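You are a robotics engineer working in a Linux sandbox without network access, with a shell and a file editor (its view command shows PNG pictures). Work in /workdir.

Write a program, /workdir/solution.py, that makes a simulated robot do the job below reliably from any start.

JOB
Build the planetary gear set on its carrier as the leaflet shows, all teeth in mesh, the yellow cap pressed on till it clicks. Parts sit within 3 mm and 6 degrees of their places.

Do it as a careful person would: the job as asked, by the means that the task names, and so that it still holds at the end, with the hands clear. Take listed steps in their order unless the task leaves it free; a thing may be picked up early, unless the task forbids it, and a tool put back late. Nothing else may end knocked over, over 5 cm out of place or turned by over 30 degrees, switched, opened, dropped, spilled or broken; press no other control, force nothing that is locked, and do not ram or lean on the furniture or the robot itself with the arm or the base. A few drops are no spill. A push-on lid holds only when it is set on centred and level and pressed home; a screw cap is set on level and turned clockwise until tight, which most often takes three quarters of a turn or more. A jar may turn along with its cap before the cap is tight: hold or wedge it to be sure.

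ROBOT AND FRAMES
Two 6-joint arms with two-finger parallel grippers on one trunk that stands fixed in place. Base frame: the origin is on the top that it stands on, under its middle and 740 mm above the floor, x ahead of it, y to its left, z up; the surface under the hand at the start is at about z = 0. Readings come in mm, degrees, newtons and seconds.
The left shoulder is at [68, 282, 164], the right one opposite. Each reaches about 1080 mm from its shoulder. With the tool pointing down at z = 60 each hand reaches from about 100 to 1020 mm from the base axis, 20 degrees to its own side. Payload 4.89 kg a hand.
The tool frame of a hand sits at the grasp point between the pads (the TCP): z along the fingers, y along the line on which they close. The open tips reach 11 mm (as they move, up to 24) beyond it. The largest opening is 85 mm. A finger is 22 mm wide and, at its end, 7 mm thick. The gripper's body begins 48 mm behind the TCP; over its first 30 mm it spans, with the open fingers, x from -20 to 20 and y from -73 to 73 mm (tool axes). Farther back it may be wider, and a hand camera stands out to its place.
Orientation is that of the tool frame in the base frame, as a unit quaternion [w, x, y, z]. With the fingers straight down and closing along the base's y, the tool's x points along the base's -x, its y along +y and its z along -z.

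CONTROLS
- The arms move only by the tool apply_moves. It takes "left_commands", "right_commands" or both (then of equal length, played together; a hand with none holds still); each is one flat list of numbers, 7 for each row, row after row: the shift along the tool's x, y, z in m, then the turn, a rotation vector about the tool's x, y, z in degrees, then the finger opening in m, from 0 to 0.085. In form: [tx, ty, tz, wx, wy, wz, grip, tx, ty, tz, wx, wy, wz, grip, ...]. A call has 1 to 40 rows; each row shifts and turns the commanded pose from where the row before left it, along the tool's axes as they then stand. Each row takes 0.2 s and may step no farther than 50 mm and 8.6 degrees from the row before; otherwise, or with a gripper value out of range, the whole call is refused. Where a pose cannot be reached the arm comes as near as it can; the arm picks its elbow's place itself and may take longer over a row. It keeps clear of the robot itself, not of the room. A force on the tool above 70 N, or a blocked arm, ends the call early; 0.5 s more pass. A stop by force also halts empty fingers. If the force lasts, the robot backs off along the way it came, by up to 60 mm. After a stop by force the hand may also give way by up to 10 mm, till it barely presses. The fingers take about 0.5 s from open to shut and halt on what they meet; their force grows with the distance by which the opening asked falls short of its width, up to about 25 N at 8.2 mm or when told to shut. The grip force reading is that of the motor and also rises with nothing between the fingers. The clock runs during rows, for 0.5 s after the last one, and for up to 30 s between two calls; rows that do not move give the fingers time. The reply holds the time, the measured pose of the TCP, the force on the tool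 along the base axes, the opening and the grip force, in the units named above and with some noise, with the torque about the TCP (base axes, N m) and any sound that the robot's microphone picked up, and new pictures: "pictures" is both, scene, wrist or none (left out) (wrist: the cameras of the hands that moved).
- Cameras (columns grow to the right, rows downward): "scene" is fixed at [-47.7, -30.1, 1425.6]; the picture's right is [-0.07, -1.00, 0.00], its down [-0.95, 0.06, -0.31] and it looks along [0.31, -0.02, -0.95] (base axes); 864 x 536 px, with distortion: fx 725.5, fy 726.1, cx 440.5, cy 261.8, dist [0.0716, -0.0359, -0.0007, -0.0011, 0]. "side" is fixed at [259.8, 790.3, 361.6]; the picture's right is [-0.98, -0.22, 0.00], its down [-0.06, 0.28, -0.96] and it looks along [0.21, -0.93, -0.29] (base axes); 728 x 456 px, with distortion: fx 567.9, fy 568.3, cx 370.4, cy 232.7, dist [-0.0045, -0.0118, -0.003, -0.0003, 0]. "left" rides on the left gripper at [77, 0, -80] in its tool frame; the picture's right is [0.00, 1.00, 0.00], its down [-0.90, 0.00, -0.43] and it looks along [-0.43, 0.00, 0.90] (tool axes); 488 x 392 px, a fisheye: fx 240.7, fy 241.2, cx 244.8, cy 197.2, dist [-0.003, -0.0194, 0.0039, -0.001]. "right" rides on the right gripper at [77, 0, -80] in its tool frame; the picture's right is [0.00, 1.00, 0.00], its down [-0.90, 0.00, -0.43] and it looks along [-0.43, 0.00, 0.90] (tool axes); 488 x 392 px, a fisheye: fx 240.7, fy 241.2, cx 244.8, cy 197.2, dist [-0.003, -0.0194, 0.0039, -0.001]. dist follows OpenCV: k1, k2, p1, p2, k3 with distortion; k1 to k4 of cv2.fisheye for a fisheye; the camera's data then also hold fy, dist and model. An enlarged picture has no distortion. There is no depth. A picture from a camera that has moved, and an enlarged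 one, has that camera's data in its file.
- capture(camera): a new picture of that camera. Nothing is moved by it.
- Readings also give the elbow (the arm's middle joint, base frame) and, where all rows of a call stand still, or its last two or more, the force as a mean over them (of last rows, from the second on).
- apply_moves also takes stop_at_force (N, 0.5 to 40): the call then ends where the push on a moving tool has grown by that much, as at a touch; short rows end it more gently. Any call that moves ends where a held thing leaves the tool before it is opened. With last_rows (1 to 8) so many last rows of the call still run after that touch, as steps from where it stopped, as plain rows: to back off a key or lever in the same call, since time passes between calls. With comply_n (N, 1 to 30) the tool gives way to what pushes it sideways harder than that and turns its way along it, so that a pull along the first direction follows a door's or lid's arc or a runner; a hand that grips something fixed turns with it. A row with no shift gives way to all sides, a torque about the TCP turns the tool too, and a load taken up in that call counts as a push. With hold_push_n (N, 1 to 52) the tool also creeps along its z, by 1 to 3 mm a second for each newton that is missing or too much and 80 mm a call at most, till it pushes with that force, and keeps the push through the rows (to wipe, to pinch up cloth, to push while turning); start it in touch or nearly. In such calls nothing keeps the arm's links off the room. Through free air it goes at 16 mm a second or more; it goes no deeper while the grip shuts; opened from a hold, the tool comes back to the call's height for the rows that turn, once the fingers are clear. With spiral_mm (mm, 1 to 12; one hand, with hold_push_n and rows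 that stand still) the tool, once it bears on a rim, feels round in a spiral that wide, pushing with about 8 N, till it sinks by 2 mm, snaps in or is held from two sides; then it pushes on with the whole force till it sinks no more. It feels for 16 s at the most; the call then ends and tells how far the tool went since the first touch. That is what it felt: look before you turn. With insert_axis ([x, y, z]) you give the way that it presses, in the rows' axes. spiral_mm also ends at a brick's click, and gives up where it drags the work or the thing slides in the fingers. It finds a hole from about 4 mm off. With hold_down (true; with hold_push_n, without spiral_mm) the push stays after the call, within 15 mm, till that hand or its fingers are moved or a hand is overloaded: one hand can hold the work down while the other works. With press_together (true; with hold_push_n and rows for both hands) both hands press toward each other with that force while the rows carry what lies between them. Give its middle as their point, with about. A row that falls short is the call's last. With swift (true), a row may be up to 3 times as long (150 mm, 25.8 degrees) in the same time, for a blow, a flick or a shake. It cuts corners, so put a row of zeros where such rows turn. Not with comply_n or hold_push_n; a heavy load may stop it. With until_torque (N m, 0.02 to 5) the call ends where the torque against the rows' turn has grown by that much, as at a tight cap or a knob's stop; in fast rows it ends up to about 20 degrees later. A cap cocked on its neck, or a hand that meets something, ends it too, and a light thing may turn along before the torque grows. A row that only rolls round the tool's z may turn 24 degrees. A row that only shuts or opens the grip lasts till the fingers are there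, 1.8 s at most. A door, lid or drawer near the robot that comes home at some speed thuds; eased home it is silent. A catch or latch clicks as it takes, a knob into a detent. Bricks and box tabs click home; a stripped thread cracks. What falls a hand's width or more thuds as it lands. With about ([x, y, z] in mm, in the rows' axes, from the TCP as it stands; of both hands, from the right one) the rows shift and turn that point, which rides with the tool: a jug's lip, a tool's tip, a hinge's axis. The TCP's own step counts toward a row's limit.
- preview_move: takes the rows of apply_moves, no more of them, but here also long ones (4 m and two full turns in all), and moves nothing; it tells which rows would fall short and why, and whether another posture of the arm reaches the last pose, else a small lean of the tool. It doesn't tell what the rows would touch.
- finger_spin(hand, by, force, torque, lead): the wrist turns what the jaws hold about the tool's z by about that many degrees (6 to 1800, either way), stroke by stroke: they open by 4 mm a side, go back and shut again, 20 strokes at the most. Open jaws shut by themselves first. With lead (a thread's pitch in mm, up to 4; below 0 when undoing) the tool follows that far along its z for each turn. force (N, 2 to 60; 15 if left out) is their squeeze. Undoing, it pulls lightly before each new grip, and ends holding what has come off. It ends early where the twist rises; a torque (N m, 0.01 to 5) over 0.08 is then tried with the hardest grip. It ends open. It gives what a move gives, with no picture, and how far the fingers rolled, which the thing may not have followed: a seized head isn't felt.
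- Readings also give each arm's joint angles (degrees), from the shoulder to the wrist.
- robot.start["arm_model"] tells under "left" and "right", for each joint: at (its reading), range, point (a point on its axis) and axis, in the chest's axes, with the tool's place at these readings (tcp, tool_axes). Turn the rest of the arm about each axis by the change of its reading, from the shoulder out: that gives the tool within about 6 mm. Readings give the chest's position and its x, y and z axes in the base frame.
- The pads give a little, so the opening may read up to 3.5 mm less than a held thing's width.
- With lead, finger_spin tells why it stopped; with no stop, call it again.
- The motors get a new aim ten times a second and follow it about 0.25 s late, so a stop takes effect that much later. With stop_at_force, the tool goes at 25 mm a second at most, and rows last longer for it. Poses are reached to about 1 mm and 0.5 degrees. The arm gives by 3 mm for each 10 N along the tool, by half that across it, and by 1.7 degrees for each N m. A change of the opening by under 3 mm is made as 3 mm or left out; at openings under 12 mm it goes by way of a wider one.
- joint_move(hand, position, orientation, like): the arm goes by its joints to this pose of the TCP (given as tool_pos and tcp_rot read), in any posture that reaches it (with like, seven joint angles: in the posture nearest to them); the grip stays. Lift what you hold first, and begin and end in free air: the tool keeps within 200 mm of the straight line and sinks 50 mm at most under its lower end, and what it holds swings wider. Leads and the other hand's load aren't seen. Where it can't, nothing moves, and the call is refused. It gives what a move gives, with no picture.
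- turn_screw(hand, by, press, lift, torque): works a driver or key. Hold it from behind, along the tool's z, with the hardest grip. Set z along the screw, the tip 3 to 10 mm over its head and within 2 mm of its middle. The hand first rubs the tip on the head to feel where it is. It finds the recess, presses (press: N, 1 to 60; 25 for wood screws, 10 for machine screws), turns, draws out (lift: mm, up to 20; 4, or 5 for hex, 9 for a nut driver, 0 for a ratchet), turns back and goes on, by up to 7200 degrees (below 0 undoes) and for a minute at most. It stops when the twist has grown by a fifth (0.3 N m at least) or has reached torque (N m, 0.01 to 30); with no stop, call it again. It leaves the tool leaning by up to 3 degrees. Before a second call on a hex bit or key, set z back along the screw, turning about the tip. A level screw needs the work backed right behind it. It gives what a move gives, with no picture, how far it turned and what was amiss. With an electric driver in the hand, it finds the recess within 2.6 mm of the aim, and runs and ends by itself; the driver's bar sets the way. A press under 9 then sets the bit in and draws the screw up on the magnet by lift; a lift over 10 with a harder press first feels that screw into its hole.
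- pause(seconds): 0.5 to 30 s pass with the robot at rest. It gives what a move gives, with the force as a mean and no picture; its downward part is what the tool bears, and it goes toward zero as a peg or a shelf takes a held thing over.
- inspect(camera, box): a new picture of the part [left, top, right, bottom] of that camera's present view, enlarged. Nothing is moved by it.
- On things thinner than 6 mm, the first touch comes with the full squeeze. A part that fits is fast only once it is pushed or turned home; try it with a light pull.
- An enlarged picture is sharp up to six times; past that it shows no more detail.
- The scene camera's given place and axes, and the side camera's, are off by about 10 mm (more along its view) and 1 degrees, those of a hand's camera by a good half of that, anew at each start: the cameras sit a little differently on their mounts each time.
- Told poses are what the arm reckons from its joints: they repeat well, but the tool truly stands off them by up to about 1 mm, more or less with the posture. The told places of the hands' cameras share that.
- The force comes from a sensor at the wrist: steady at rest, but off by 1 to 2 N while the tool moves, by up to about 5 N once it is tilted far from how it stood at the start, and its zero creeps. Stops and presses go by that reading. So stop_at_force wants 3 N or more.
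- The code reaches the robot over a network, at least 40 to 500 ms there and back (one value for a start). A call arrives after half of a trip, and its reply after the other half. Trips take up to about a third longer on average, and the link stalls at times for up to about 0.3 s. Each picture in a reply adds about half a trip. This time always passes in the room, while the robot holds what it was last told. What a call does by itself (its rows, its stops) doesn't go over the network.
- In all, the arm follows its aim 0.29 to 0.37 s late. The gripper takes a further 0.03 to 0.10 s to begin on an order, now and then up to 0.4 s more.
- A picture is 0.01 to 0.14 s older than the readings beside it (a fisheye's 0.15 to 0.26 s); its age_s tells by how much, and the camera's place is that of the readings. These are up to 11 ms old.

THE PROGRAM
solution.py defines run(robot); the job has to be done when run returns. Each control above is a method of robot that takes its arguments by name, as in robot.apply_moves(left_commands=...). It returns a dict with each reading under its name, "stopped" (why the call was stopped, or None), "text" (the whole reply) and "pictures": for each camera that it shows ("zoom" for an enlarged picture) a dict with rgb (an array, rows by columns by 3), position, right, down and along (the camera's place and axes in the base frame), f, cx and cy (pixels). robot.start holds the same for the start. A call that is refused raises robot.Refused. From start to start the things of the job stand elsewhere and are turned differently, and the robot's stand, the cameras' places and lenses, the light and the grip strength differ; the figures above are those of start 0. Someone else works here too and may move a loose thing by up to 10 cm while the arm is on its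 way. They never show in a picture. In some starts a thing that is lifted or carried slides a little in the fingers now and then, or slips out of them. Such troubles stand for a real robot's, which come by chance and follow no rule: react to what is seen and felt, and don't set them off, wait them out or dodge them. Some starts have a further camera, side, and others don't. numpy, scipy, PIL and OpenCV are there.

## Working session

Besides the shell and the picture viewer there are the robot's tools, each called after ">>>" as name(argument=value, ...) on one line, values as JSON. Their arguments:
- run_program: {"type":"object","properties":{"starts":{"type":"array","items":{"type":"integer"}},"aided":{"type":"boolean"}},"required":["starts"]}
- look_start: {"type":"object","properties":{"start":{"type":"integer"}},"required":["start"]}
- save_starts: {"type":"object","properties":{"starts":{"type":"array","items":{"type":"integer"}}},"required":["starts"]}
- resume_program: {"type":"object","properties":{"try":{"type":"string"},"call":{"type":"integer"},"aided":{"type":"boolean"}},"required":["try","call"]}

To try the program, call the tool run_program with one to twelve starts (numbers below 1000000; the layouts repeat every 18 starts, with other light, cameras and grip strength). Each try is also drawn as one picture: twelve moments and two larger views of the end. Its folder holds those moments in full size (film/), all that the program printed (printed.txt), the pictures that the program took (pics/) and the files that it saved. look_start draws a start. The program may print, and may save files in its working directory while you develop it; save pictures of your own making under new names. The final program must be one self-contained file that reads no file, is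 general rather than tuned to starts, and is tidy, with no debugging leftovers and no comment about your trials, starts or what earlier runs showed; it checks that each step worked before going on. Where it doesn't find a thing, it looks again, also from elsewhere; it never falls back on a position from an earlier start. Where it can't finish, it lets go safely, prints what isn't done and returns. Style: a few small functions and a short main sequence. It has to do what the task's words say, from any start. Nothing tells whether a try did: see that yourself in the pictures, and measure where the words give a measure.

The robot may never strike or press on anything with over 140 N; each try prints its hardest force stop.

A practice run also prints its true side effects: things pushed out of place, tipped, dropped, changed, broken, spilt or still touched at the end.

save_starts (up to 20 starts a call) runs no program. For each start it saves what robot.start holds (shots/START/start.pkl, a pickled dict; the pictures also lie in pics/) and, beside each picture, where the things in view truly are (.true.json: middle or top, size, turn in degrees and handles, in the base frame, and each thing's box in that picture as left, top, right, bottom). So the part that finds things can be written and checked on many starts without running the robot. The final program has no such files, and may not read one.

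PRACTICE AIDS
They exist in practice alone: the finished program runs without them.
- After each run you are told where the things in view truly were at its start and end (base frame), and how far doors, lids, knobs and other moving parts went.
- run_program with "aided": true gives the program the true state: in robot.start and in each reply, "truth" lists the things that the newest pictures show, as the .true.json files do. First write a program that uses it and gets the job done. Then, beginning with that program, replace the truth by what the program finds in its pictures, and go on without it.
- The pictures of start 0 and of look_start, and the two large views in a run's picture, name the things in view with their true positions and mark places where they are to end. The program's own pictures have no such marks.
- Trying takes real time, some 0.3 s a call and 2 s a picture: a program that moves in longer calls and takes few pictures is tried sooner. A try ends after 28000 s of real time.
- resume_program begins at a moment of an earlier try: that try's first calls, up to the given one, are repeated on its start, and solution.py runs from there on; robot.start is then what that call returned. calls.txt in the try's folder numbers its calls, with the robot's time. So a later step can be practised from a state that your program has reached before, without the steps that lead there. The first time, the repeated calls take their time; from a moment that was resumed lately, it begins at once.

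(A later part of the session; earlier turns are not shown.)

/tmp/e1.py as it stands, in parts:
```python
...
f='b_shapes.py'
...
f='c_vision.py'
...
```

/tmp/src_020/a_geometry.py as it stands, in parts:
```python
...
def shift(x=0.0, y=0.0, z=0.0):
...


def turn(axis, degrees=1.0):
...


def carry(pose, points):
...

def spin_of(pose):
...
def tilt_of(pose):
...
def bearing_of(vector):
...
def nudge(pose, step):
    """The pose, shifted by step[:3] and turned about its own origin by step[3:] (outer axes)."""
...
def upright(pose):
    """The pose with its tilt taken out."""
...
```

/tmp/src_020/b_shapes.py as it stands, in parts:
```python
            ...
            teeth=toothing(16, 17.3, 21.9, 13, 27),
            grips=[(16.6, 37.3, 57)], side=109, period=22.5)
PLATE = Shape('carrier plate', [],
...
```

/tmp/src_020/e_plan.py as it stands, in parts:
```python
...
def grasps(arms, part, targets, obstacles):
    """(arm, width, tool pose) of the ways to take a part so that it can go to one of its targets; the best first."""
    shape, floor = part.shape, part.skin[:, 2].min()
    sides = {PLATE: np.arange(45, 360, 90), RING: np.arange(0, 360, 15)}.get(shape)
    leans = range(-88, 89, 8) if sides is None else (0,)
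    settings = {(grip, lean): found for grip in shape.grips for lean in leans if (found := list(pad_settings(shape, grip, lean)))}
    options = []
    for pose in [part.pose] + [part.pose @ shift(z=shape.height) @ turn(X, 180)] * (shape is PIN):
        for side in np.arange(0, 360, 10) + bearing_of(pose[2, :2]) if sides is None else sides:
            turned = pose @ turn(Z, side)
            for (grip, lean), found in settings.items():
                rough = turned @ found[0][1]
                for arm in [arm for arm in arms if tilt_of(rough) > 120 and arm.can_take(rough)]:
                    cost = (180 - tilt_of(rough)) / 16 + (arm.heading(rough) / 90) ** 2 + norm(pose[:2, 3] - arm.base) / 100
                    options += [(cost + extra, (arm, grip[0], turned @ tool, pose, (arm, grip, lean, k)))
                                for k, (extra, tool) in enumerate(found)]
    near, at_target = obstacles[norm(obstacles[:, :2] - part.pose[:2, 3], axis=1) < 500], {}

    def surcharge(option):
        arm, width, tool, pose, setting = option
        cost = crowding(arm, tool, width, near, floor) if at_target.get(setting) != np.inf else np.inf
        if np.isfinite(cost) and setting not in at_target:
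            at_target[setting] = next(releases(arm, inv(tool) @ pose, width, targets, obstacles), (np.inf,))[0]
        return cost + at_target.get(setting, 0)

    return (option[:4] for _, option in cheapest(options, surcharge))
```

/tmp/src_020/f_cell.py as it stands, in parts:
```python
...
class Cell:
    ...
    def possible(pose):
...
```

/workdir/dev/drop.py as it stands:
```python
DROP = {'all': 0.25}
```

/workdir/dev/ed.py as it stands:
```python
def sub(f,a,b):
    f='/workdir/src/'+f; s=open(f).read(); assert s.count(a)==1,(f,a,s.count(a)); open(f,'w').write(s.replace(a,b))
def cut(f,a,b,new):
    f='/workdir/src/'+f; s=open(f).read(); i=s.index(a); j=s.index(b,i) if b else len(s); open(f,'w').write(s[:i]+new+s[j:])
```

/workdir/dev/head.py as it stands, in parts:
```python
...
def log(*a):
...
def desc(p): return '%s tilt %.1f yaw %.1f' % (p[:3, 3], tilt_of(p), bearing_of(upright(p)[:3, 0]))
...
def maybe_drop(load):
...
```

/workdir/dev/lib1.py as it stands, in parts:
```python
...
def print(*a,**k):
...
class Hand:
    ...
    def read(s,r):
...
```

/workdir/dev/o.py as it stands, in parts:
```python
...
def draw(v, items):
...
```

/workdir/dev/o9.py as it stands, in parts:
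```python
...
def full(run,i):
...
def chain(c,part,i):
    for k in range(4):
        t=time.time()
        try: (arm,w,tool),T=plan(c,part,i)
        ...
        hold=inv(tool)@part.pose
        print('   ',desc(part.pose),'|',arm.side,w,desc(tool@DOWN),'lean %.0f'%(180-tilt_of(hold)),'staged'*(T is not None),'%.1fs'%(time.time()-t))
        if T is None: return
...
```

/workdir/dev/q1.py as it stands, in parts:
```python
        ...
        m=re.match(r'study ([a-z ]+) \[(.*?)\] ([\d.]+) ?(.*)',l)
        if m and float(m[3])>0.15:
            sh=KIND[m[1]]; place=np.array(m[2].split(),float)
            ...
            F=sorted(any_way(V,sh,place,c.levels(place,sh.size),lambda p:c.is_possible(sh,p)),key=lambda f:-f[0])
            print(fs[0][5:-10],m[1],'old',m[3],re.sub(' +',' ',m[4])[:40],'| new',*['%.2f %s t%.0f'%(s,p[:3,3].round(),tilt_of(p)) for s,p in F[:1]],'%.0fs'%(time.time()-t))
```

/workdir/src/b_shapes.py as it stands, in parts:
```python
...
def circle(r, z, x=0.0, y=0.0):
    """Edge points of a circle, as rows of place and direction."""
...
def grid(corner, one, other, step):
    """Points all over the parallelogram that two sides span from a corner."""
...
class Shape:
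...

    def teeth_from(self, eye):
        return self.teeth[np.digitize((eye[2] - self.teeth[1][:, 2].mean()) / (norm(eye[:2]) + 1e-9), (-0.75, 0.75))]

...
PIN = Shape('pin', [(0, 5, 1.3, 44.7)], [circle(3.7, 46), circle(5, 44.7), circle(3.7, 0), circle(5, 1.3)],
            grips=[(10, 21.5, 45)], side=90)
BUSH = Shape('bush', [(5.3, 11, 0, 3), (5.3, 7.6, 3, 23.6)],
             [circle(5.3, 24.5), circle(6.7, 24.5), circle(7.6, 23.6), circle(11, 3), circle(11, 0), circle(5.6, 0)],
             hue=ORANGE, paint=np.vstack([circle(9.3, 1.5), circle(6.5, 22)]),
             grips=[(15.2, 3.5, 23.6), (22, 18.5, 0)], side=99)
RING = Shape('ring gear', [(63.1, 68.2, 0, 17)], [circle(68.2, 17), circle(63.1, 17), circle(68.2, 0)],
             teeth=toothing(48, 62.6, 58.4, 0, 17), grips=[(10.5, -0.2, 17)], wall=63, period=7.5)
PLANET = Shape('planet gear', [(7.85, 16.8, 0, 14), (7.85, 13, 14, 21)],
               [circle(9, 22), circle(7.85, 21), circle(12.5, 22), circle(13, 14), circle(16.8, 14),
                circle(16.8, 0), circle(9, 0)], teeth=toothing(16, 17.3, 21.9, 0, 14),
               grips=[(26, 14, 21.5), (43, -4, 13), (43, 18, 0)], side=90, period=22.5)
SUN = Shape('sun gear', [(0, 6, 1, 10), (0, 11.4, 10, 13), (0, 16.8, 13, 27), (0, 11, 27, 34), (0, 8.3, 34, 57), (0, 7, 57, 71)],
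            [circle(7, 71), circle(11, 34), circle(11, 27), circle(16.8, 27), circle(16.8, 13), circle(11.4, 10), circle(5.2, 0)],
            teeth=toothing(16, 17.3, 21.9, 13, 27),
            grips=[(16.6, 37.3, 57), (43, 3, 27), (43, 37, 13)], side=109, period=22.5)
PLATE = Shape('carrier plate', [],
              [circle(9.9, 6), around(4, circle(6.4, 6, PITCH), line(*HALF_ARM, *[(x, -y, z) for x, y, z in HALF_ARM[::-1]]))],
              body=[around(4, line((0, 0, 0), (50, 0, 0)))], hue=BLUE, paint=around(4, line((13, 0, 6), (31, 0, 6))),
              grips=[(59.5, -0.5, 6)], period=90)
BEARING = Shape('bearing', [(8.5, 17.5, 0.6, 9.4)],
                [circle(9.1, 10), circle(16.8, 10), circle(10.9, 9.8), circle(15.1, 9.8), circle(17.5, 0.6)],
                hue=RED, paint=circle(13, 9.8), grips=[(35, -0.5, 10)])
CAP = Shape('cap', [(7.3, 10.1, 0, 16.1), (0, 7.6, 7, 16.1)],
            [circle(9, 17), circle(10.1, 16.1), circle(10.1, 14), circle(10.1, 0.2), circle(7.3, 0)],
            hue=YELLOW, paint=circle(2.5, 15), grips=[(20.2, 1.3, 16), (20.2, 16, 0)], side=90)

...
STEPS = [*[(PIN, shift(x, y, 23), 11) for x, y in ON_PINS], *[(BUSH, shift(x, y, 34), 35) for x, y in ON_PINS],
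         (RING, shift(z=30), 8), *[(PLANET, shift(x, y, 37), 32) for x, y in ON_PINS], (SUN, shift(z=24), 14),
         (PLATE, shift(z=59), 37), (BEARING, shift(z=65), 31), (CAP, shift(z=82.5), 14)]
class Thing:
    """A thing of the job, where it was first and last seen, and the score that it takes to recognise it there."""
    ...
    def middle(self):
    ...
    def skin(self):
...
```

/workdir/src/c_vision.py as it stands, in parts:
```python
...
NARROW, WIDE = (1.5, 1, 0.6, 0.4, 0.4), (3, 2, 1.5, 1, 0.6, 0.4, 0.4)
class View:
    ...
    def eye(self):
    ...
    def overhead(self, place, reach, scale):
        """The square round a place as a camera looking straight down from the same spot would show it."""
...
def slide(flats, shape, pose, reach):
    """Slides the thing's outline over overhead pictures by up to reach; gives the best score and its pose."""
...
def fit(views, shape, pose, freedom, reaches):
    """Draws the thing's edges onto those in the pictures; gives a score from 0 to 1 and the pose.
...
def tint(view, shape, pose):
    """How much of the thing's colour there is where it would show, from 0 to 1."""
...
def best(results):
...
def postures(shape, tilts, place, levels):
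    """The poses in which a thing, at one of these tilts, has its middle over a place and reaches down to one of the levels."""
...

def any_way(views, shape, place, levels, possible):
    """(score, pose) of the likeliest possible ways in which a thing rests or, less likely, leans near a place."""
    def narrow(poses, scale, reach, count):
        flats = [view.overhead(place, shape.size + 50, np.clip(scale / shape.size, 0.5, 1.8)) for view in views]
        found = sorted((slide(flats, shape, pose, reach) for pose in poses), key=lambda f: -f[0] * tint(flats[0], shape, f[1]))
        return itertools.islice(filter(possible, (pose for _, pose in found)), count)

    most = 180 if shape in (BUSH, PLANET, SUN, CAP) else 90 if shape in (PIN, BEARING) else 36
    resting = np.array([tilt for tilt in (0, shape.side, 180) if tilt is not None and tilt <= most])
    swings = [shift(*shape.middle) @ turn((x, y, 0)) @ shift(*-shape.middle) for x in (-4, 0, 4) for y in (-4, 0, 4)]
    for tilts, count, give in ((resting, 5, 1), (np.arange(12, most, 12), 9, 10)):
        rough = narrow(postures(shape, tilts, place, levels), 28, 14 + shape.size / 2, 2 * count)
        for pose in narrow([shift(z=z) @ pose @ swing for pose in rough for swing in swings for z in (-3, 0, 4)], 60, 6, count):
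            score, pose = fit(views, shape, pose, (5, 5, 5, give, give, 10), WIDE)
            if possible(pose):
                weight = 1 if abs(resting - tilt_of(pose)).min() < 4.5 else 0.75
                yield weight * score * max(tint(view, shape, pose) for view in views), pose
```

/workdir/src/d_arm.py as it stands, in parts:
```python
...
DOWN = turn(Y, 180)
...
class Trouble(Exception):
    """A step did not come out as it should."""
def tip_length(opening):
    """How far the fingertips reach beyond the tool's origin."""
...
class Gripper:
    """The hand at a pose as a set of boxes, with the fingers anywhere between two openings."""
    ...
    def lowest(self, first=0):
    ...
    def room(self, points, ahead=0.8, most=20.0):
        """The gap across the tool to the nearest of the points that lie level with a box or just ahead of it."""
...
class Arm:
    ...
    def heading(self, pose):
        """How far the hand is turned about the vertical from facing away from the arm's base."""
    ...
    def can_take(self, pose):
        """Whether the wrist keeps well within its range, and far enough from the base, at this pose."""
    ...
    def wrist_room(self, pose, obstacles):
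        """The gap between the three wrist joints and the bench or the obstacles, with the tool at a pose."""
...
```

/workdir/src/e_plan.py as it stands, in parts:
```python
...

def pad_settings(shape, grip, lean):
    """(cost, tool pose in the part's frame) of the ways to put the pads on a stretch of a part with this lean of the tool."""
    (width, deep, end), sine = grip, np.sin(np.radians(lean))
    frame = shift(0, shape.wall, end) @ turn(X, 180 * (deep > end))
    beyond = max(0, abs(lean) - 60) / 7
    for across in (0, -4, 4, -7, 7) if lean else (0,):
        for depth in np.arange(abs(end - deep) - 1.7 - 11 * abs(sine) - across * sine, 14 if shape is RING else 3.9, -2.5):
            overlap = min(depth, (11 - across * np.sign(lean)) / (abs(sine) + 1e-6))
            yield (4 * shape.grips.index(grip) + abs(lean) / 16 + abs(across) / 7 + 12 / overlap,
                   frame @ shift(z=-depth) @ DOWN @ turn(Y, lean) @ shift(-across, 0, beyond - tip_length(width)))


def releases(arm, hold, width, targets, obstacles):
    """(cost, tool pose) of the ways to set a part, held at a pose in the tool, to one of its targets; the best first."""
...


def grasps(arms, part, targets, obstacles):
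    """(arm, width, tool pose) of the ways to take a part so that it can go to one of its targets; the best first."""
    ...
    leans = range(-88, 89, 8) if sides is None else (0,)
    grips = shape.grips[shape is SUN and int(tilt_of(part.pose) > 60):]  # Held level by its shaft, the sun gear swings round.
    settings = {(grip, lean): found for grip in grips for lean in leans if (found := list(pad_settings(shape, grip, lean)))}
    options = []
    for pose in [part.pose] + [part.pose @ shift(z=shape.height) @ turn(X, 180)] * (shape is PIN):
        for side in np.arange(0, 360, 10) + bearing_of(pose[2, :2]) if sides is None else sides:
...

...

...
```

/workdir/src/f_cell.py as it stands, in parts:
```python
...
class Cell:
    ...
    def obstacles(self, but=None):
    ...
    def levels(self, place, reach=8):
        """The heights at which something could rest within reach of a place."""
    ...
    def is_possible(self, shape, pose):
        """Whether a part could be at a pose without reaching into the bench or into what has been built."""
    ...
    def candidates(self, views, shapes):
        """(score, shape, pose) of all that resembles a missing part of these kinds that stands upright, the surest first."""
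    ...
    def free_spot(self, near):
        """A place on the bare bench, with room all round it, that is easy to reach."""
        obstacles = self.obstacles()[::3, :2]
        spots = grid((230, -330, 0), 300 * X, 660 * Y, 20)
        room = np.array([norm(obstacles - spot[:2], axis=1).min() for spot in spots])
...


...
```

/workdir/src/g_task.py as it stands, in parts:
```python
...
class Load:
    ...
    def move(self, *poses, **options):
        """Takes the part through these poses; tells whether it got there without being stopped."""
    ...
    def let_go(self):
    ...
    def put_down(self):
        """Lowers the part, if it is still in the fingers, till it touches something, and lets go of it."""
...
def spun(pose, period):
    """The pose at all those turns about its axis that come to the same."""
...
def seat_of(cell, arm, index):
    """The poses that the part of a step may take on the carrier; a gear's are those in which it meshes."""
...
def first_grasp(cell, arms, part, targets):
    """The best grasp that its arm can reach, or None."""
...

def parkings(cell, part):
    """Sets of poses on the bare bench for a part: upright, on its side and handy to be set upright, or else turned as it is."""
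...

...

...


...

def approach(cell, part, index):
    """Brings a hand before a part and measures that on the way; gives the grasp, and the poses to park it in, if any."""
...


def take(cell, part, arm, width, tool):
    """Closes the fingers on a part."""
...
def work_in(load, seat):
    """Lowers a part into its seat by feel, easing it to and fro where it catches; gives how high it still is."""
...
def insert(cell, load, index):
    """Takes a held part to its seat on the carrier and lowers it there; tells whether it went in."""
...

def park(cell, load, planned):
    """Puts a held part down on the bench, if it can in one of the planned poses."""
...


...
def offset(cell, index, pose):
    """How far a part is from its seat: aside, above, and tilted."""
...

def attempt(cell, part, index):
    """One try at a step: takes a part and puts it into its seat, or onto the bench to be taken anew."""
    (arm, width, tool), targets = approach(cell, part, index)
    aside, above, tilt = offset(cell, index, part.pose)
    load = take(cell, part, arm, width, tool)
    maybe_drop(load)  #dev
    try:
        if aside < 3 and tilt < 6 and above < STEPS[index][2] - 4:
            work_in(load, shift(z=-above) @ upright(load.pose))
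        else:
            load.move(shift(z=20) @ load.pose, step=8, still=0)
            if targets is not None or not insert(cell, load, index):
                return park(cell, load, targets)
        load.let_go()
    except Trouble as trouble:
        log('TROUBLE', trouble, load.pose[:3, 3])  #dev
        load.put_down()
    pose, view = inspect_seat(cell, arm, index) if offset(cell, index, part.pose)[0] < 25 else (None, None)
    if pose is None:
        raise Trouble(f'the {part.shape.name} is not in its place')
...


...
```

```bash
cd /workdir; cat > dev/q2.py <<'E'
exec(open('/workdir/dev/o9.py').read().rsplit("if __name__",1)[0])
run='runs/020_start15'; ims=[]
V=[rd(f'{run}/p{k}_study.pkl')[0] for k in (391,392)]
place=np.array([455,129,10.]); flats=[v.overhead(place,60,1.8) for v in V]; F=[]
for p in postures(CAP,[90],place,[0]):
    s0,p=slide(flats,CAP,p,10); s,p=fit(V,CAP,p,(5,5,5,1,1,10),WIDE); F.append((s,s0,[tint(v,CAP,p) for v in V],p))
F.sort(key=lambda f:-f[0])
for s,s0,t,p in F[:6]: print('%.2f %.2f'%(s,s0),t,desc(p),bearing_of(p[:3,2]).round())
ims+=[draw(v,[(CAP,F[0][3])]) for v in V]
V=[rd(f'{run}/p{k}_study.pkl')[0] for k in (457,458)]
s,p=fit(V,CAP,shift(438.4,-35.9,63.5)@turn(X,180),(5,5,5,1,1,10),WIDE); print(s,desc(p),[tint(v,CAP,p) for v in V])
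c=full(run,16); print(c.levels(np.array([439.11,-39.19,53.98]),CAP.size),c.is_possible(CAP,p),[x for x in c.loose])
ims+=[draw(v,[(CAP,p)]) for v in V]
cv2.imwrite('v/a.png',np.hstack([cv2.resize(i[i.shape[0]//4:-i.shape[0]//4,i.shape[1]//4:-i.shape[1]//4],(330,330)) for i in ims]))
E
python3 dev/q2.py
```

```text
0.64 0.55 [1.0, 1.0] [455.76 122.3    9.35] tilt 90.0 yaw 102.9 103.0
0.58 0.61 [1.0, 1.0] [452.08 138.34   9.4 ] tilt 90.9 yaw -77.3 -77.0
0.58 0.57 [1.0, 1.0] [451.88 138.34   9.36] tilt 90.7 yaw -75.7 -76.0
0.57 0.45 [1.0, 1.0] [455.19 122.7   10.06] tilt 90.5 yaw 98.9 99.0
0.53 0.41 [1.0, 1.0] [453.11 138.84   9.78] tilt 90.4 yaw -82.9 -83.0
0.44 0.33 [1.0, 1.0] [449.96 138.23  10.17] tilt 90.3 yaw -67.1 -67.0
0.95015585 [438.42 -36.04  63.33] tilt 179.9 yaw 121.8 [np.float32(0.0), 1.0]
[ 0.  6. 13. 20. 27. 34. 41. 48.] True [<__main__.Thing object at 0x7f0d6fd37750>]
```

View /workdir/v/a.png

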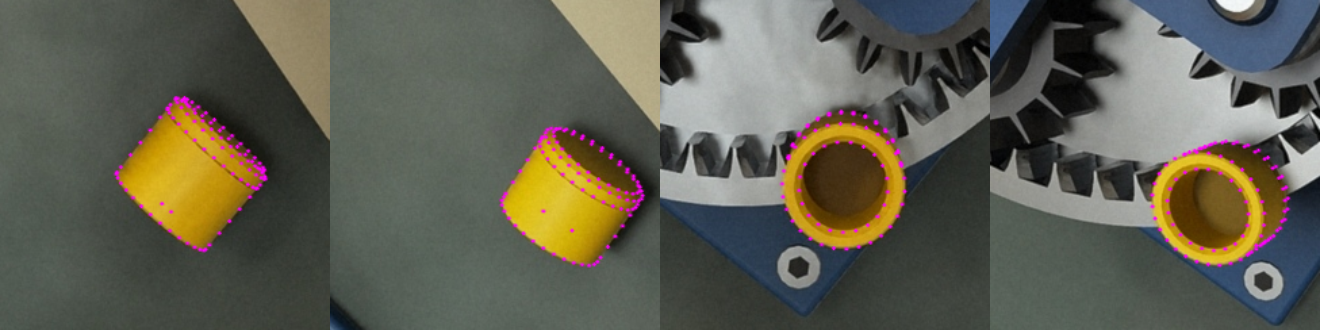

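```bash
cd /workdir; cat > /tmp/e.py <<'E'
import sys; sys.path.insert(0,'/workdir/dev')
from ed import *
sub('b_shapes.py',"paint=circle(2.5, 15)","paint=np.vstack([circle(8.7, 2), circle(8.2, 14)])")
cut('c_vision.py','def any_way(',None,'''def any_way(views, shape, place, levels, possible):
    """(score, pose) of the likeliest possible ways in which a thing rests or, less likely, leans near a place."""
    def ranked(flats, poses, reach):
        found = sorted((slide(flats, shape, pose, reach) for pose in poses), key=lambda f: -f[0] * tint(flats[0], shape, f[1]))
        return filter(possible, (pose for _, pose in found))

    coarse, fine = ([view.overhead(place, shape.size + 50, np.clip(pixels / shape.size, 0.5, 1.8)) for view in views] for pixels in (28, 60))
    most = 180 if shape in (BUSH, PLANET, SUN, CAP) else 90 if shape in (PIN, BEARING) else 36
    resting = np.array([tilt for tilt in (0, shape.side, 180) if tilt is not None and tilt <= most])
    swings = [shift(*shape.middle) @ turn((x, y, 0)) @ shift(*-shape.middle) for x in (-4, 0, 4) for y in (-4, 0, 4)]
    for tilts, count in [([tilt], 7) for tilt in resting] + [(np.arange(12, most, 12), 14)]:
        for rough in itertools.islice(ranked(coarse, postures(shape, tilts, place, levels), 14 + shape.size / 2), count):
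            for pose in itertools.islice(ranked(fine, [shift(z=z) @ rough @ swing for swing in swings for z in (-3, 0, 4)], 6), 1):
                score, pose = fit(views, shape, pose, (5, 5, 5, 10, 10, 10), WIDE)
                if possible(pose):
                    weight = 1 if abs(resting - tilt_of(pose)).min() < 4 else 0.75
                    yield weight * score * max(tint(view, shape, pose) for view in views), pose


''')
E
python3 /tmp/e.py && sed -i "s/for s,p in F\[:1\]/for s,p in F[:2]/; s/if m and float(m\[3\])>0.15/if m and float(m[3])>0.3/" dev/q1.py; (timeout 570 python3 dev/q1.py runs/020_start15 > /tmp/a.txt &  timeout 570 python3 dev/q1.py runs/020_start4 runs/019_start4 runs/019_start15 > /tmp/b.txt; wait); cat /tmp/a.txt /tmp/b.txt | sed 's/  */ /g;s/ yaw [-0-9.]*//'
```

```text
020_start15/p054 bush old 0.93 [281.33 160.76 11.28] tilt 0.7 | new 0.92 [281. 161. 11.] t0 0.92 [281. 161. 11.] t1 9s
020_start15/p081 bush old 0.95 [427.75 315.78 11.47] tilt 0.2 | new 0.94 [428. 315. 12.] t1 0.93 [428. 316. 10.] t3 6s
020_start15/p139 bush old 0.36 [352.75 9.46 70.04] tilt 27.3 | new 0.27 [353. 9. 70.] t27 0.25 [353. 11. 69.] t31 24s
020_start15/p173 bush old 0.35 [343.57 0.59 54.32] tilt 43.2 | new 0.27 [344. 1. 54.] t43 0.25 [352. 11. 69.] t30 25s
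020_start15/p177 bush old 0.78 [476.28 370.66 10.59] tilt 98.0 | new 0.76 [476. 371. 11.] t98 0.75 [476. 371. 11.] t98 6s
020_start15/p237 ring gear old 0.74 [ 259.22 -412.15 -0.07] tilt 0.5 | new 0.74 [ 259. -412. -0.] t1 0.37 [ 259. -413. 5.] t7 4s
020_start15/p259 ring gear old 0.69 [ 264.35 -407.46 -0.27] tilt 0.4 | new 0.69 [ 264. -407. -0.] t1 0.34 [ 265. -409. 7.] t7 4s
020_start15/p281 ring gear old 0.71 [ 265.73 -406.56 -0.14] tilt 0.1 | new 0.71 [ 266. -407. -0.] t0 0.28 [ 267. -408. 9.] t9 4s
020_start15/p303 ring gear old 0.69 [ 273.24 -393.84 0.26] tilt 0.5 | new 0.69 [ 273. -394. 0.] t1 0.40 [ 273. -395. 5.] t5 4s
020_start15/p325 ring gear old 0.72 [ 277.23 -386.37 -0.35] tilt 0.1 | new 0.72 [ 277. -386. -0.] t0 0.28 [ 278. -388. 9.] t8 4s
020_start15/p391 cap old 0.57 [456.7 128.42 0.78] tilt 12.6 | new 0.58 [452. 138. 10.] t92 0.58 [452. 139. 10.] t92 5s
020_start15/p457 cap old 0.68 [438.76 -36.54 51.28] tilt 149.0 | new 0.96 [438. -36. 63.] t180 0.96 [438. -36. 63.] t180 22s
020_start15/p488 cap old 0.95 [438.46 -35.89 63.48] tilt 179.9 | new 0.94 [438. -36. 64.] t179 0.94 [438. -36. 63.] t180 32s
020_start4/p011 sun gear old 0.39 [517.05 293.86 29.16] tilt 109.0 | new 0.38 [517. 294. 29.] t109 0.37 [517. 294. 29.] t109 8s
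020_start4/p083 ring gear old 0.71 [ 400.56 -330.53 5.24] tilt 5.6 | new 0.62 [ 400. -330. 7.] t4 0.53 [ 401. -331. 5.] t5 4s
020_start4/p105 ring gear old 0.60 [ 398.59 -198.19 9.56] tilt 5.6 | new 0.44 [ 400. -198. 8.] t8 0.44 [ 400. -198. 8.] t7 4s
020_start4/p127 ring gear old 0.59 [ 401.39 -194.99 8.17] tilt 6.8 | new 0.51 [ 400. -195. 5.] t2 0.44 [ 401. -195. 8.] t7 4s
020_start4/p149 ring gear old 0.56 [386.92 -69.88 20.92] tilt 18.9 | new 0.42 [387. -70. 21.] t19 0.42 [387. -70. 21.] t19 6s
020_start4/p185 planet gear old 0.82 [ 302.26 -104.53 -0.56] tilt 0.6 | new 0.82 [ 302. -105. -1.] t1 0.82 [ 302. -105. -1.] t0 7s
020_start4/p224 sun gear old 0.43 [507.58 122.35 30.08] tilt 109.2 | new 0.42 [508. 122. 30.] t109 0.42 [508. 122. 30.] t109 8s
020_start4/p282 sun gear old 0.69 [390.69 -3.02 33.96] tilt 23.9 | new 0.51 [391. -3. 34.] t24 0.40 [394. -3. 33.] t29 33s
019_start4/p011 sun gear old 0.40 [517.09 293.77 29.37] tilt 109.3 | new 0.38 [517. 294. 29.] t109 0.38 [517. 294. 29.] t109 8s
019_start4/p043 pin old 0.45 [373.25 131.05 4.86] tilt 89.6 | new 0.45 [373. 131. 5.] t90 0.44 [373. 132. 4.] t91 4s
019_start4/p070 pin old 0.50 [426.78 186.17 12.84] tilt 6.1 | new 0.37 [427. 185. 10.] t6 0.37 [426. 184. 7.] t17 4s
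019_start4/p092 pin old 0.50 [426.39 184.93 8.31] tilt 6.5 | new 0.37 [427. 185. 10.] t7 0.37 [426. 185. 9.] t6 4s
019_start4/p114 pin old 0.48 [426.54 185.04 9.05] tilt 5.9 | new 0.37 [427. 185. 9.] t6 0.37 [427. 186. 11.] t6 4s
019_start4/p136 pin old 0.49 [426.72 186.64 13.09] tilt 5.4 | new 0.37 [427. 186. 12.] t6 0.37 [427. 186. 10.] t6 4s
019_start4/p158 pin old 0.51 [426.84 186.1 12.65] tilt 6.4 | new 0.38 [427. 185. 10.] t7 0.37 [426. 186. 10.] t5 4s
019_start4/p180 pin old 0.51 [426.17 186.62 13.68] tilt 5.8 | new 0.38 [426. 184. 7.] t6 0.37 [426. 186. 10.] t6 4s
019_start4/p202 pin old 0.49 [426.76 185.03 9.31] tilt 6.4 | new 0.38 [427. 185. 9.] t6 0.37 [427. 185. 9.] t6 4s
019_start4/p224 pin old 0.49 [426.71 185.17 9.08] tilt 6.8 | new 0.37 [427. 185. 9.] t7 0.37 [427. 185. 9.] t7 4s
019_start4/p246 pin old 0.49 [426.47 185.47 9.54] tilt 6.1 | new 0.37 [426. 185. 8.] t6 0.37 [426. 185. 9.] t6 4s
019_start4/p268 pin old 0.50 [426.08 183.06 2.89] tilt 6.3 | new 0.38 [426. 183. 3.] t7 0.38 [427. 185. 10.] t7 4s
019_start15/p042 pin old 0.50 [427.34 184.14 10.03] tilt 10.9 | new 0.37 [427. 182. 6.] t19 0.36 [426. 183. 10.] t20 4s
019_start15/p064 pin old 0.51 [427.48 183.78 9.26] tilt 11.1 | new 0.35 [426. 186. 13.] t9 0.35 [426. 183. 13.] t20 4s
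019_start15/p086 pin old 0.52 [426.66 182.19 3.95] tilt 10.0 | new 0.39 [426. 182. 4.] t10 0.38 [427. 183. 9.] t11 4s
019_start15/p108 pin old 0.54 [426.51 181.51 2.61] tilt 10.1 | new 0.41 [426. 182. 3.] t10 0.38 [427. 184. 9.] t11 4s
019_start15/p130 pin old 0.51 [427.3 183.67 9.83] tilt 11.2 | new 0.39 [427. 184. 10.] t11 0.37 [427. 182. 7.] t19 4s
019_start15/p152 pin old 0.53 [426.37 181.82 3.76] tilt 10.0 | new 0.40 [426. 182. 4.] t9 0.38 [427. 183. 9.] t11 4s
019_start15/p174 pin old 0.54 [426.41 181.71 3.27] tilt 10.0 | new 0.37 [427. 185. 11.] t9 0.36 [426. 183. 12.] t21 4s
019_start15/p196 pin old 0.51 [427.39 184.05 9.52] tilt 10.6 | new 0.37 [426. 185. 10.] t9 0.36 [426. 185. 11.] t9 4s
019_start15/p218 pin old 0.51 [427.36 183.72 8.88] tilt 10.7 | new 0.36 [427. 185. 12.] t9 0.36 [427. 182. 6.] t19 4s
019_start15/p240 pin old 0.53 [426.2 182.04 3.78] tilt 9.7 | new 0.40 [426. 182. 4.] t10 0.37 [427. 182. 7.] t19 4s
```

```bash
cd /workdir; cat > /tmp/e.py <<'E'
import sys; sys.path.insert(0,'/workdir/dev')
from ed import *
cut('c_vision.py','    coarse, fine = (',None,'''    def candidates(tilts, count):
        for rough in itertools.islice(ranked(coarse, postures(shape, tilts, place, levels), 14 + shape.size / 2), count):
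            for pose in itertools.islice(ranked(fine, [shift(z=z) @ rough @ swing for swing in swings for z in (-3, 0, 4)], 6), 1):
                yield from [pose, reversed_pose(shape, pose)] if shape is CAP else [pose]

    coarse, fine = ([view.overhead(place, shape.size + 50, np.clip(pixels / shape.size, 0.5, 1.8)) for view in views] for pixels in (28, 60))
    most = 180 if shape in (BUSH, PLANET, SUN, CAP) else 90 if shape in (PIN, BEARING) else 36
    resting = np.array([tilt for tilt in (0, shape.side, 180) if tilt is not None and tilt <= most])
    swings = [shift(*shape.middle) @ turn((x, y, 0)) @ shift(*-shape.middle) for x in (-4, 0, 4) for y in (-4, 0, 4)]
    for pose in itertools.chain(*[candidates([tilt], 7) for tilt in resting], candidates(np.arange(12, most, 12), 14)):
        score, pose = fit(views, shape, pose, (5, 5, 5, 10, 10, 10), WIDE)
        if possible(pose):
            weight = 1 if shape in (RING, PLATE) or abs(resting - tilt_of(pose)).min() < 4 else 0.75
            yield weight * score * max(tint(view, shape, pose) for view in views), pose


''')
sub('c_vision.py','reversed_pose(shape, pose)','shape.reverse(pose)')
sub('b_shapes.py','    def teeth_from(','''    def reverse(self, pose):
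        """The pose, turned end for end."""
        return pose @ shift(z=self.height) @ turn(X, 180)

    def teeth_from(''')
sub('e_plan.py','[part.pose @ shift(z=shape.height) @ turn(X, 180)]','[shape.reverse(part.pose)]')
cut('g_task.py','def attempt(','    pose, view = inspect_seat','''def attempt(cell, part, index):
    """One try at a step: takes a part and puts it into its seat, or onto the bench to be taken anew."""
    (arm, width, tool), targets = approach(cell, part, index)
    aside, above, tilt = offset(cell, index, part.pose)
    load = take(cell, part, arm, width, tool)
    maybe_drop(load)  #dev
    try:
        if aside < 3 and tilt < 6 and above < STEPS[index][2] - 4:
            work_in(load, shift(z=-above) @ upright(load.pose))
            load.let_go()
        else:
            load.move(shift(z=20) @ load.pose, step=8, still=0)
            if targets is not None:
                return park(cell, load, targets)
            load.let_go() if insert(cell, load, index) else park(cell, load)
    except Trouble as trouble:
        log('TROUBLE', trouble, load.pose[:3, 3])  #dev
        load.put_down()
''')
sub('g_task.py','def park(cell, load, planned):','def park(cell, load, planned=None):')
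E
python3 /tmp/e.py; cat > dev/q3.py <<'E'
exec(open('/workdir/dev/o9.py').read().rsplit("if __name__",1)[0])
V=[rd(f'runs/020_start15/p{k}_study.pkl')[0] for k in (391,392)]
s,p=best(any_way(V,CAP,np.array([454.79,125.64,11.]),[0,12],lambda p:True)); print(s,desc(p))
c=full('runs/020_start4',13); part=[t for t in c.loose if t.shape is SUN][0]; chain(c,part,13)
c=full('runs/015_start13',13); part=[t for t in c.loose if t.shape is SUN][0]; print(desc(part.pose))
for yaw in (0,90,180,270):
    p=turn(Z,yaw)@turn(Y,109); part.pose=shift(262,439,0)@shift(*-carry(p,SUN.middle)[:2],-carry(p,SUN.skin)[:,2].min())@p; print(yaw); chain(c,part,13)
E
timeout 570 python3 dev/q3.py | grep -v phases | sed 's/  */ /g'
```

```text
(no output)
```

```bash
cd /workdir; timeout 100 python3 -u dev/q3.py 2>&1 | grep -v phases | head; echo rc $?
```

```text
0.6219846 [455.89 122.21   8.79] tilt 88.6 yaw 103.9
    [517.05 293.86  29.16] tilt 109.0 yaw 16.8 | left 43 [538.14 295.79  40.52] tilt 21.0 yaw 5.2 lean 88 staged 72.9s
rc 0
```

```bash
cd /workdir; cat > dev/q4.py <<'E'
exec(open('/workdir/dev/o9.py').read().rsplit("if __name__",1)[0])
import cProfile,pstats
c=full('runs/020_start4',13); part=[t for t in c.loose if t.shape is SUN][0]
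t=time.time(); print(first_grasp(c,c.arms,part,seat_of(c,c.arms[0],13)),time.time()-t)
P=parkings(c,part); E=next(P); t=time.time(); print(first_grasp(c,c.arms,part,E),time.time()-t)
pr=cProfile.Profile(); pr.enable(); t=time.time(); H=next(P); pr.disable(); print(len(H)//36,sorted({round(bearing_of(p[:3,2])) for p in H}),time.time()-t)
pstats.Stats(pr).sort_stats('cumtime').print_stats(12)
E
timeout 400 python3 -u dev/q4.py 2>&1 | grep -v 'phases\|^$' | cut -c1-150
```

```text
None 2.7825112342834473
None 2.6600182056427
0 [-175, -160, -145, -130, -115, -100, -85, -70, -55, -40, -25, -10, 5, 20, 35, 50, 65, 80, 95, 110, 125, 140, 155, 170] 73.47042059898376
         12440238 function calls (12422582 primitive calls) in 73.470 seconds
   Ordered by: cumulative time
   List reduced from 123 to 12 due to restriction <12>
   ncalls  tottime  percall  cumtime  percall filename:lineno(function)
   8835/1    0.016    0.000   73.470   73.470 {built-in method builtins.next}
        1    0.003    0.003   73.470   73.470 <string>:1216(parkings)
       12    0.047    0.004   70.895    5.908 <string>:818(<genexpr>)
  8834/12    0.334    0.000   70.848    5.904 <string>:748(cheapest)
   111168    0.410    0.000   70.095    0.001 <string>:811(surcharge)
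    38665    0.359    0.000   53.308    0.001 <string>:760(crowding)
    16938   25.942    0.002   42.421    0.003 <string>:600(room)
     8822    2.598    0.000   15.878    0.002 <string>:783(releases)
   234244   15.858    0.000   15.858    0.000 {method 'reduce' of 'numpy.ufunc' objects}
     9008    0.022    0.000    7.516    0.001 {built-in method builtins.any}
    26844    0.135    0.000    7.495    0.000 <string>:766(<genexpr>)
```

```bash
cd /workdir; cat > dev/q4.py <<'E'
exec(open('/workdir/dev/o9.py').read().rsplit("if __name__",1)[0])
c=full('runs/020_start4',13); part=[t for t in c.loose if t.shape is SUN][0]
E=next(parkings(c,part)); O=c.obstacles(part); print(E[0][:3,3]); arm=c.arms[0]
for lean in (-56,56):
  cost,T=list(pad_settings(SUN,SUN.grips[1],lean))[1]
  for e in E[::3]:
    tool=e@T; h=Gripper(tool,43,51)
    print(lean,'%.0f'%bearing_of(e[:3,0]),arm.can_take(tool),'head %.0f r %.0f'%(arm.heading(tool),norm(carry(tool,-242*Z)[:2]-arm.base)),'low %.0f %.0f room %.0f'%(h.lowest(),h.lowest(4),h.room(O)),[round(arm.wrist_room(tool@shift(z=-b),O)) for b in (0,70)])
E
timeout 400 python3 -u dev/q4.py 2>&1 | cut -c1-150
```

```text
[530.    97.06   0.  ]
-56 0 True head 36 r 409 low -17 -17 room 0 [6, 47]
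-56 45 True head 81 r 572 low -17 -17 room 0 [33, 81]
-56 90 True head 126 r 717 low -17 -17 room 0 [84, 109]
-56 135 False head 170 r 786 low -17 -17 room 0 [-42, -56]
-56 180 False head -146 r 760 low -17 -17 room 0 [-34, -59]
-56 -135 True head -102 r 647 low -17 -17 room 0 [-40, -32]
-56 -90 True head -57 r 481 low -17 -17 room 17 [84, 123]
-56 -45 True head -11 r 357 low -17 -17 room 0 [8, 51]
56 0 True head 34 r 760 low 7 22 room 0 [-34, -59]
56 45 True head 78 r 647 low 7 22 room 0 [-40, -32]
56 90 True head 123 r 481 low 7 22 room 17 [84, 123]
56 135 False head 169 r 357 low 7 22 room 12 [8, 51]
56 180 False head -144 r 409 low 7 22 room 0 [6, 47]
56 -135 True head -99 r 572 low 7 22 room 0 [33, 81]
56 -90 True head -54 r 717 low 7 22 room 6 [84, 109]
56 -45 True head -10 r 786 low 7 22 room 0 [-42, -56]
```

```bash
cd /workdir; cat > /tmp/e.py <<'E'
import sys; sys.path.insert(0,'/workdir/dev')
from ed import *
sub('b_shapes.py',"grips=[(16.6, 37.3, 57), (43, 3, 27), (43, 37, 13)], side=109","grips=[(16.6, 37.3, 57)], side=109")
sub('e_plan.py',"    grips = shape.grips[shape is SUN and int(tilt_of(part.pose) > 60):]  # Held level by its shaft, the sun gear swings round.\n    settings = {(grip, lean): found for grip in grips for","    settings = {(grip, lean): found for grip in shape.grips for")
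sub('e_plan.py',"    beyond = max(0, abs(lean) - 60) / 7\n","    beyond, heft = max(0, abs(lean) - 60) / 7, 12 + 60 * abs(sine) * (shape is SUN)\n")
sub('e_plan.py',"+ 12 / overlap,","+ heft / overlap,")
E
python3 /tmp/e.py; sed -i "s/'lean %.0f'%(180-tilt_of(hold)),/'lean %.0f'%(180-tilt_of(hold)),'low %.1f'%Gripper(tool,w).lowest(),carry(inv(hold),Z*tip_length(w)).round(1),/" dev/o9.py; timeout 500 python3 -u dev/q3.py | grep -v phases | sed 's/  */ /g'
```

```text
0.6219846 [455.89 122.21 8.79] tilt 88.6 yaw 103.9
 [517.05 293.86 29.16] tilt 109.0 yaw 16.8 | left 16.6 [570.77 302.22 31. ] tilt 23.2 yaw 6.7 lean 88 low 2.3 [ 3.9 -1.6 49.9] staged 8.1s
 [513.22 126.13 29.73] tilt 109.0 yaw -40.0 | left 16.6 [539.14 66.09 29.36] tilt 56.3 yaw -57.1 lean 56 low 2.3 [-2.2 0. 48.1] 0.7s
[245.52 182.31 41.6 ] tilt 109.0 yaw 0.0
0
 [228.43 439. 29.73] tilt 109.0 yaw 0.0 | left 16.6 [291.82 439. 24.81] tilt 53.0 yaw -0.0 lean 56 low 1.6 [ 3.9 -0. 48.1] 0.2s
90
 [262. 405.43 29.73] tilt 109.0 yaw 90.0 | left 16.6 [262. 468.82 24.81] tilt 53.0 yaw 90.0 lean 56 low 1.6 [ 3.9 -0. 48.1] 0.2s
180
 [295.57 439. 29.73] tilt 109.0 yaw 180.0 | right 16.6 [230.61 431.43 29.36] tilt 56.3 yaw 177.1 lean 56 low 2.3 [-2.1 0.8 48.1] 0.1s
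270
 [262. 472.57 29.73] tilt 109.0 yaw -90.0 | left 16.6 [262. 409.18 24.81] tilt 53.0 yaw -90.0 lean 56 low 1.6 [ 3.9 -0. 48.1] 0.2s
```

```bash
cd /workdir; cat > /tmp/e.py <<'E'
import sys; sys.path.insert(0,'/workdir/dev')
from ed import *
cut('g_task.py','def parkings(','def approach(','''def is_unwieldy(part):
    """Whether this is the sun gear on its side: set upright in the air, it would swing round in the fingers."""
    return part.shape is SUN and tilt_of(part.pose) > 60


def tipped(part, share):
    """The pose of a part that is tipped up on the bench, from as it lies (0) to upright (1)."""
    pose = nudge(part.pose, np.r_[0, 0, 0, share * spin_of(upright(part.pose) @ inv(part.pose))])
    return shift(z=-carry(pose, part.shape.skin)[:, 2].min()) @ pose


def parkings(cell, part):
    """Sets of poses on the bare bench for a part: upright, on its side and handy to be set upright, or else turned as it is."""
    def resting(posture, step):
        rest = shift(*-carry(posture, shape.middle)[:2], -carry(posture, shape.skin)[:, 2].min()) @ posture
        return np.array([shift(*spot) @ turn(Z, yaw) @ rest for yaw in range(0, 360, step)])

    def erect(thing):
        return tipped(thing, 1)[None] if is_unwieldy(thing) else resting(np.eye(4), 15)

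    spot, shape = cell.free_spot(part.middle), part.shape
    if not is_unwieldy(part) or part.skin[:, 2].min() < 3 and all(norm(part.middle[:2] - arm.base) > 280 for arm in cell.arms):
        yield erect(part)
    lying = [Thing(shape, pose) for pose in resting(turn(Y, shape.side), 30)] if shape.side else []
    if handy := [thing for thing in lying if next(grasps(cell.arms, thing, erect(thing), cell.obstacles(part)), None)]:
        yield np.vstack([spun(thing.pose, 10) for thing in handy])
    yield resting(part.pose, 15)


def plan(cell, part, index):
    """How to take a part, and the poses on the bench to put it to first if it can't go straight to its seat."""
    for targets in itertools.chain([] if is_unwieldy(part) else [None], parkings(cell, part)):
        if grasp := first_grasp(cell, cell.arms, part, seat_of(cell, cell.arms[0], index) if targets is None else targets):
            return grasp, targets
    cell.decoys.append(part.middle)
    raise Trouble(f'found no way to take the {part.shape.name}')


''')
sub('g_task.py',"""        else:
            load.move(shift(z=20) @ load.pose, step=8, still=0)
""","""        else:
            if is_unwieldy(part) and tilt_of(targets[0]) < 1:
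                load.move(*[tipped(part, share) for share in np.linspace(0, 1, 25)[1:]])
            load.move(shift(z=20) @ load.pose, step=8, still=0)
""")
E
python3 /tmp/e.py; sed -i '2,3d' dev/q3.py; timeout 500 python3 -u dev/q3.py | grep -v phases | sed 's/  */ /g'
```

```text
 [517.05 293.86 29.16] tilt 109.0 yaw 16.8 | left 16.6 [570.77 302.22 31. ] tilt 23.2 yaw 6.7 lean 88 low 2.3 [ 3.9 -1.6 49.9] staged 7.5s
 [513.22 126.13 29.73] tilt 109.0 yaw -40.0 | left 16.6 [539.14 66.09 29.36] tilt 56.3 yaw -57.1 lean 56 low 2.3 [-2.2 0. 48.1] staged 0.9s
 [513.22 126.13 0. ] tilt 0.0 yaw -40.0 | left 16.6 [513.22 126.13 63. ] tilt 0.0 yaw -30.0 lean 0 low 39.0 [ 0. 0. 39.] 0.2s
[245.52 182.31 41.6 ] tilt 109.0 yaw 0.0
0
 [228.43 439. 29.73] tilt 109.0 yaw 0.0 | left 16.6 [282.79 439. 31.9 ] tilt 21.0 yaw 0.0 lean 88 low 5.6 [ 4.2 -0. 49.9] staged 5.7s
 [213.22 -87.4 29.73] tilt 109.0 yaw -60.0 | left 16.6 [ 244.91 -142.3 24.81] tilt 53.0 yaw -60.0 lean 56 low 1.6 [ 3.9 -0. 48.1] staged 0.3s
 [213.22 -87.4 0. ] tilt 0.0 yaw -60.0 | right 16.6 [213.22 -87.4 63. ] tilt 0.0 yaw 70.0 lean 0 low 39.0 [-0. -0. 39.] 0.2s
90
 [262. 405.43 29.73] tilt 109.0 yaw 90.0 | left 16.6 [262. 459.79 31.9 ] tilt 21.0 yaw 90.0 lean 88 low 5.6 [ 4.2 -0. 49.9] staged 6.0s
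 [213.22 -87.4 29.73] tilt 109.0 yaw -60.0 | left 16.6 [ 244.91 -142.3 24.81] tilt 53.0 yaw -60.0 lean 56 low 1.6 [ 3.9 -0. 48.1] staged 0.4s
 [213.22 -87.4 0. ] tilt 0.0 yaw -60.0 | right 16.6 [213.22 -87.4 63. ] tilt 0.0 yaw 70.0 lean 0 low 39.0 [-0. -0. 39.] 0.2s
180
 [295.57 439. 29.73] tilt 109.0 yaw 180.0 | right 16.6 [230.61 431.43 29.36] tilt 56.3 yaw 177.1 lean 56 low 2.3 [-2.1 0.8 48.1] staged 5.4s
 [ 246.78 -145.54 29.73] tilt 109.0 yaw 140.0 | right 16.6 [215.09 -90.64 24.81] tilt 53.0 yaw 120.0 lean 56 low 1.6 [ 3.7 -1.3 48.1] staged 0.5s
 [ 246.78 -145.54 0. ] tilt 0.0 yaw 140.0 | right 16.6 [ 246.78 -145.54 63. ] tilt 0.0 yaw 60.0 lean 0 low 39.0 [-0. -0. 39.] 0.4s
270
 [262. 472.57 29.73] tilt 109.0 yaw -90.0 | left 16.6 [265.43 418.31 31.61] tilt 23.2 yaw -88.5 lean 88 low 2.9 [ 4.2 -0.7 49.9] staged 5.9s
 [213.22 -87.4 29.73] tilt 109.0 yaw -50.0 | left 16.6 [ 244.91 -142.3 24.81] tilt 53.0 yaw -60.0 lean 56 low 1.6 [ 3.9 -0.7 48.1] staged 0.5s
 [213.22 -87.4 0. ] tilt 0.0 yaw -50.0 | right 16.6 [213.22 -87.4 63. ] tilt 0.0 yaw 70.0 lean 0 low 39.0 [ 0. 0. 39.] 0.2s
```

```bash
cd /workdir; cat > /tmp/e.py <<'E'
import sys; sys.path.insert(0,'/workdir/dev')
from ed import *
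cut('e_plan.py','def pad_settings(','def releases(','''def pad_settings(shape, grip, lean):
    """(cost, tool pose in the part's frame) of the ways to put the pads on a stretch of a part with this lean of the tool."""
    (width, deep, end), sine, cosine = grip, abs(np.sin(np.radians(lean))) + 1e-6, np.cos(np.radians(lean))
    frame = shift(0, shape.wall, end) @ turn(X, 180 * (deep > end))
    beyond, heft = max(0, abs(lean) - 60) / 7, 12 + 90 * sine * (shape is SUN)
    for across in (0, -4, 4, -7, 7) if lean else (0,):
        for depth in np.arange(abs(end - deep) - 1.7 - (11 + across) * sine, 14 if shape is RING else 3.9, -2.5):
            contact = min(depth, (11 - across) / sine) + min(beyond / cosine, (11 + across) / sine)
            yield (4 * shape.grips.index(grip) + abs(lean) / 16 + abs(across) / 7 + heft / contact,
                   frame @ shift(z=-depth) @ DOWN @ turn(Y, lean) @ shift(-across * np.sign(lean), 0, beyond - tip_length(width)))


''')
sub('f_cell.py',"grid((230, -330, 0), 300 * X, 660 * Y, 20)","grid((250, -330, 0), 280 * X, 660 * Y, 20)")
E
python3 /tmp/e.py; timeout 500 python3 -u dev/q3.py | grep -v phases | sed 's/  */ /g' | cut -c1-130; echo "DROP = {'all': 0.15}" > dev/drop.py; ./mk.sh dev/drop.py
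```

```text
 [517.05 293.86 29.16] tilt 109.0 yaw 16.8 | left 16.6 [570.85 302.26 31.23] tilt 23.2 yaw 6.7 lean 88 low 2.6 [ 3.7 -1.5 49.9] st
 [513.22 126.13 29.73] tilt 109.0 yaw -40.0 | left 16.6 [539.14 66.09 29.36] tilt 56.3 yaw -57.1 lean 56 low 2.3 [-2.2 0. 48.1] st
 [513.22 126.13 0. ] tilt 0.0 yaw -40.0 | left 16.6 [513.22 126.13 63. ] tilt 0.0 yaw -30.0 lean 0 low 39.0 [ 0. 0. 39.] 0.3s
[245.52 182.31 41.6 ] tilt 109.0 yaw 0.0
0
 [228.43 439. 29.73] tilt 109.0 yaw 0.0 | left 16.6 [282.87 439. 32.13] tilt 21.0 yaw 0.0 lean 88 low 5.8 [ 4. -0. 49.9] staged 6.
 [ 251.88 -126.23 29.73] tilt 109.0 yaw -60.0 | right 16.6 [ 283.58 -181.12 24.81] tilt 53.0 yaw -60.0 lean 56 low 1.6 [ 3.9 -0. 4
 [ 251.88 -126.23 0. ] tilt 0.0 yaw -60.0 | right 16.6 [ 251.88 -126.23 63. ] tilt 0.0 yaw 60.0 lean 0 low 39.0 [ 0. -0. 39.] 0.2s
90
 [262. 405.43 29.73] tilt 109.0 yaw 90.0 | left 16.6 [262. 459.87 32.13] tilt 21.0 yaw 90.0 lean 88 low 5.8 [ 4. -0. 49.9] staged 
 [ 251.88 -126.23 29.73] tilt 109.0 yaw -60.0 | right 16.6 [ 283.58 -181.12 24.81] tilt 53.0 yaw -60.0 lean 56 low 1.6 [ 3.9 0. 48
 [ 251.88 -126.23 0. ] tilt 0.0 yaw -60.0 | right 16.6 [ 251.88 -126.23 63. ] tilt 0.0 yaw 60.0 lean 0 low 39.0 [-0. 0. 39.] 0.2s
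180
 [295.57 439. 29.73] tilt 109.0 yaw 180.0 | right 16.6 [232.65 431.2 30.74] tilt 49.0 yaw 178.7 lean 64 low 2.2 [-1.2 0.4 48.6] st
 [ 235.1 -155.29 29.73] tilt 109.0 yaw 20.0 | right 16.6 [ 298.49 -155.29 24.81] tilt 53.0 yaw -0.0 lean 56 low 1.6 [ 3.7 -1.3 48.
 [ 235.1 -155.29 0. ] tilt 0.0 yaw 20.0 | right 16.6 [ 235.1 -155.29 63. ] tilt 0.0 yaw 60.0 lean 0 low 39.0 [ 0. -0. 39.] 0.2s
270
 [262. 472.57 29.73] tilt 109.0 yaw -90.0 | left 16.6 [265.47 418.23 31.84] tilt 23.2 yaw -88.5 lean 88 low 3.2 [ 3.9 -0.7 49.9] s
 [ 251.88 -126.23 29.73] tilt 109.0 yaw -50.0 | right 16.6 [ 283.58 -181.12 24.81] tilt 53.0 yaw -60.0 lean 56 low 1.6 [ 3.9 -0.7 
 [ 251.88 -126.23 0. ] tilt 0.0 yaw -50.0 | right 16.6 [ 251.88 -126.23 63. ] tilt 0.0 yaw 60.0 lean 0 low 39.0 [-0. -0. 39.] 0.2s
```

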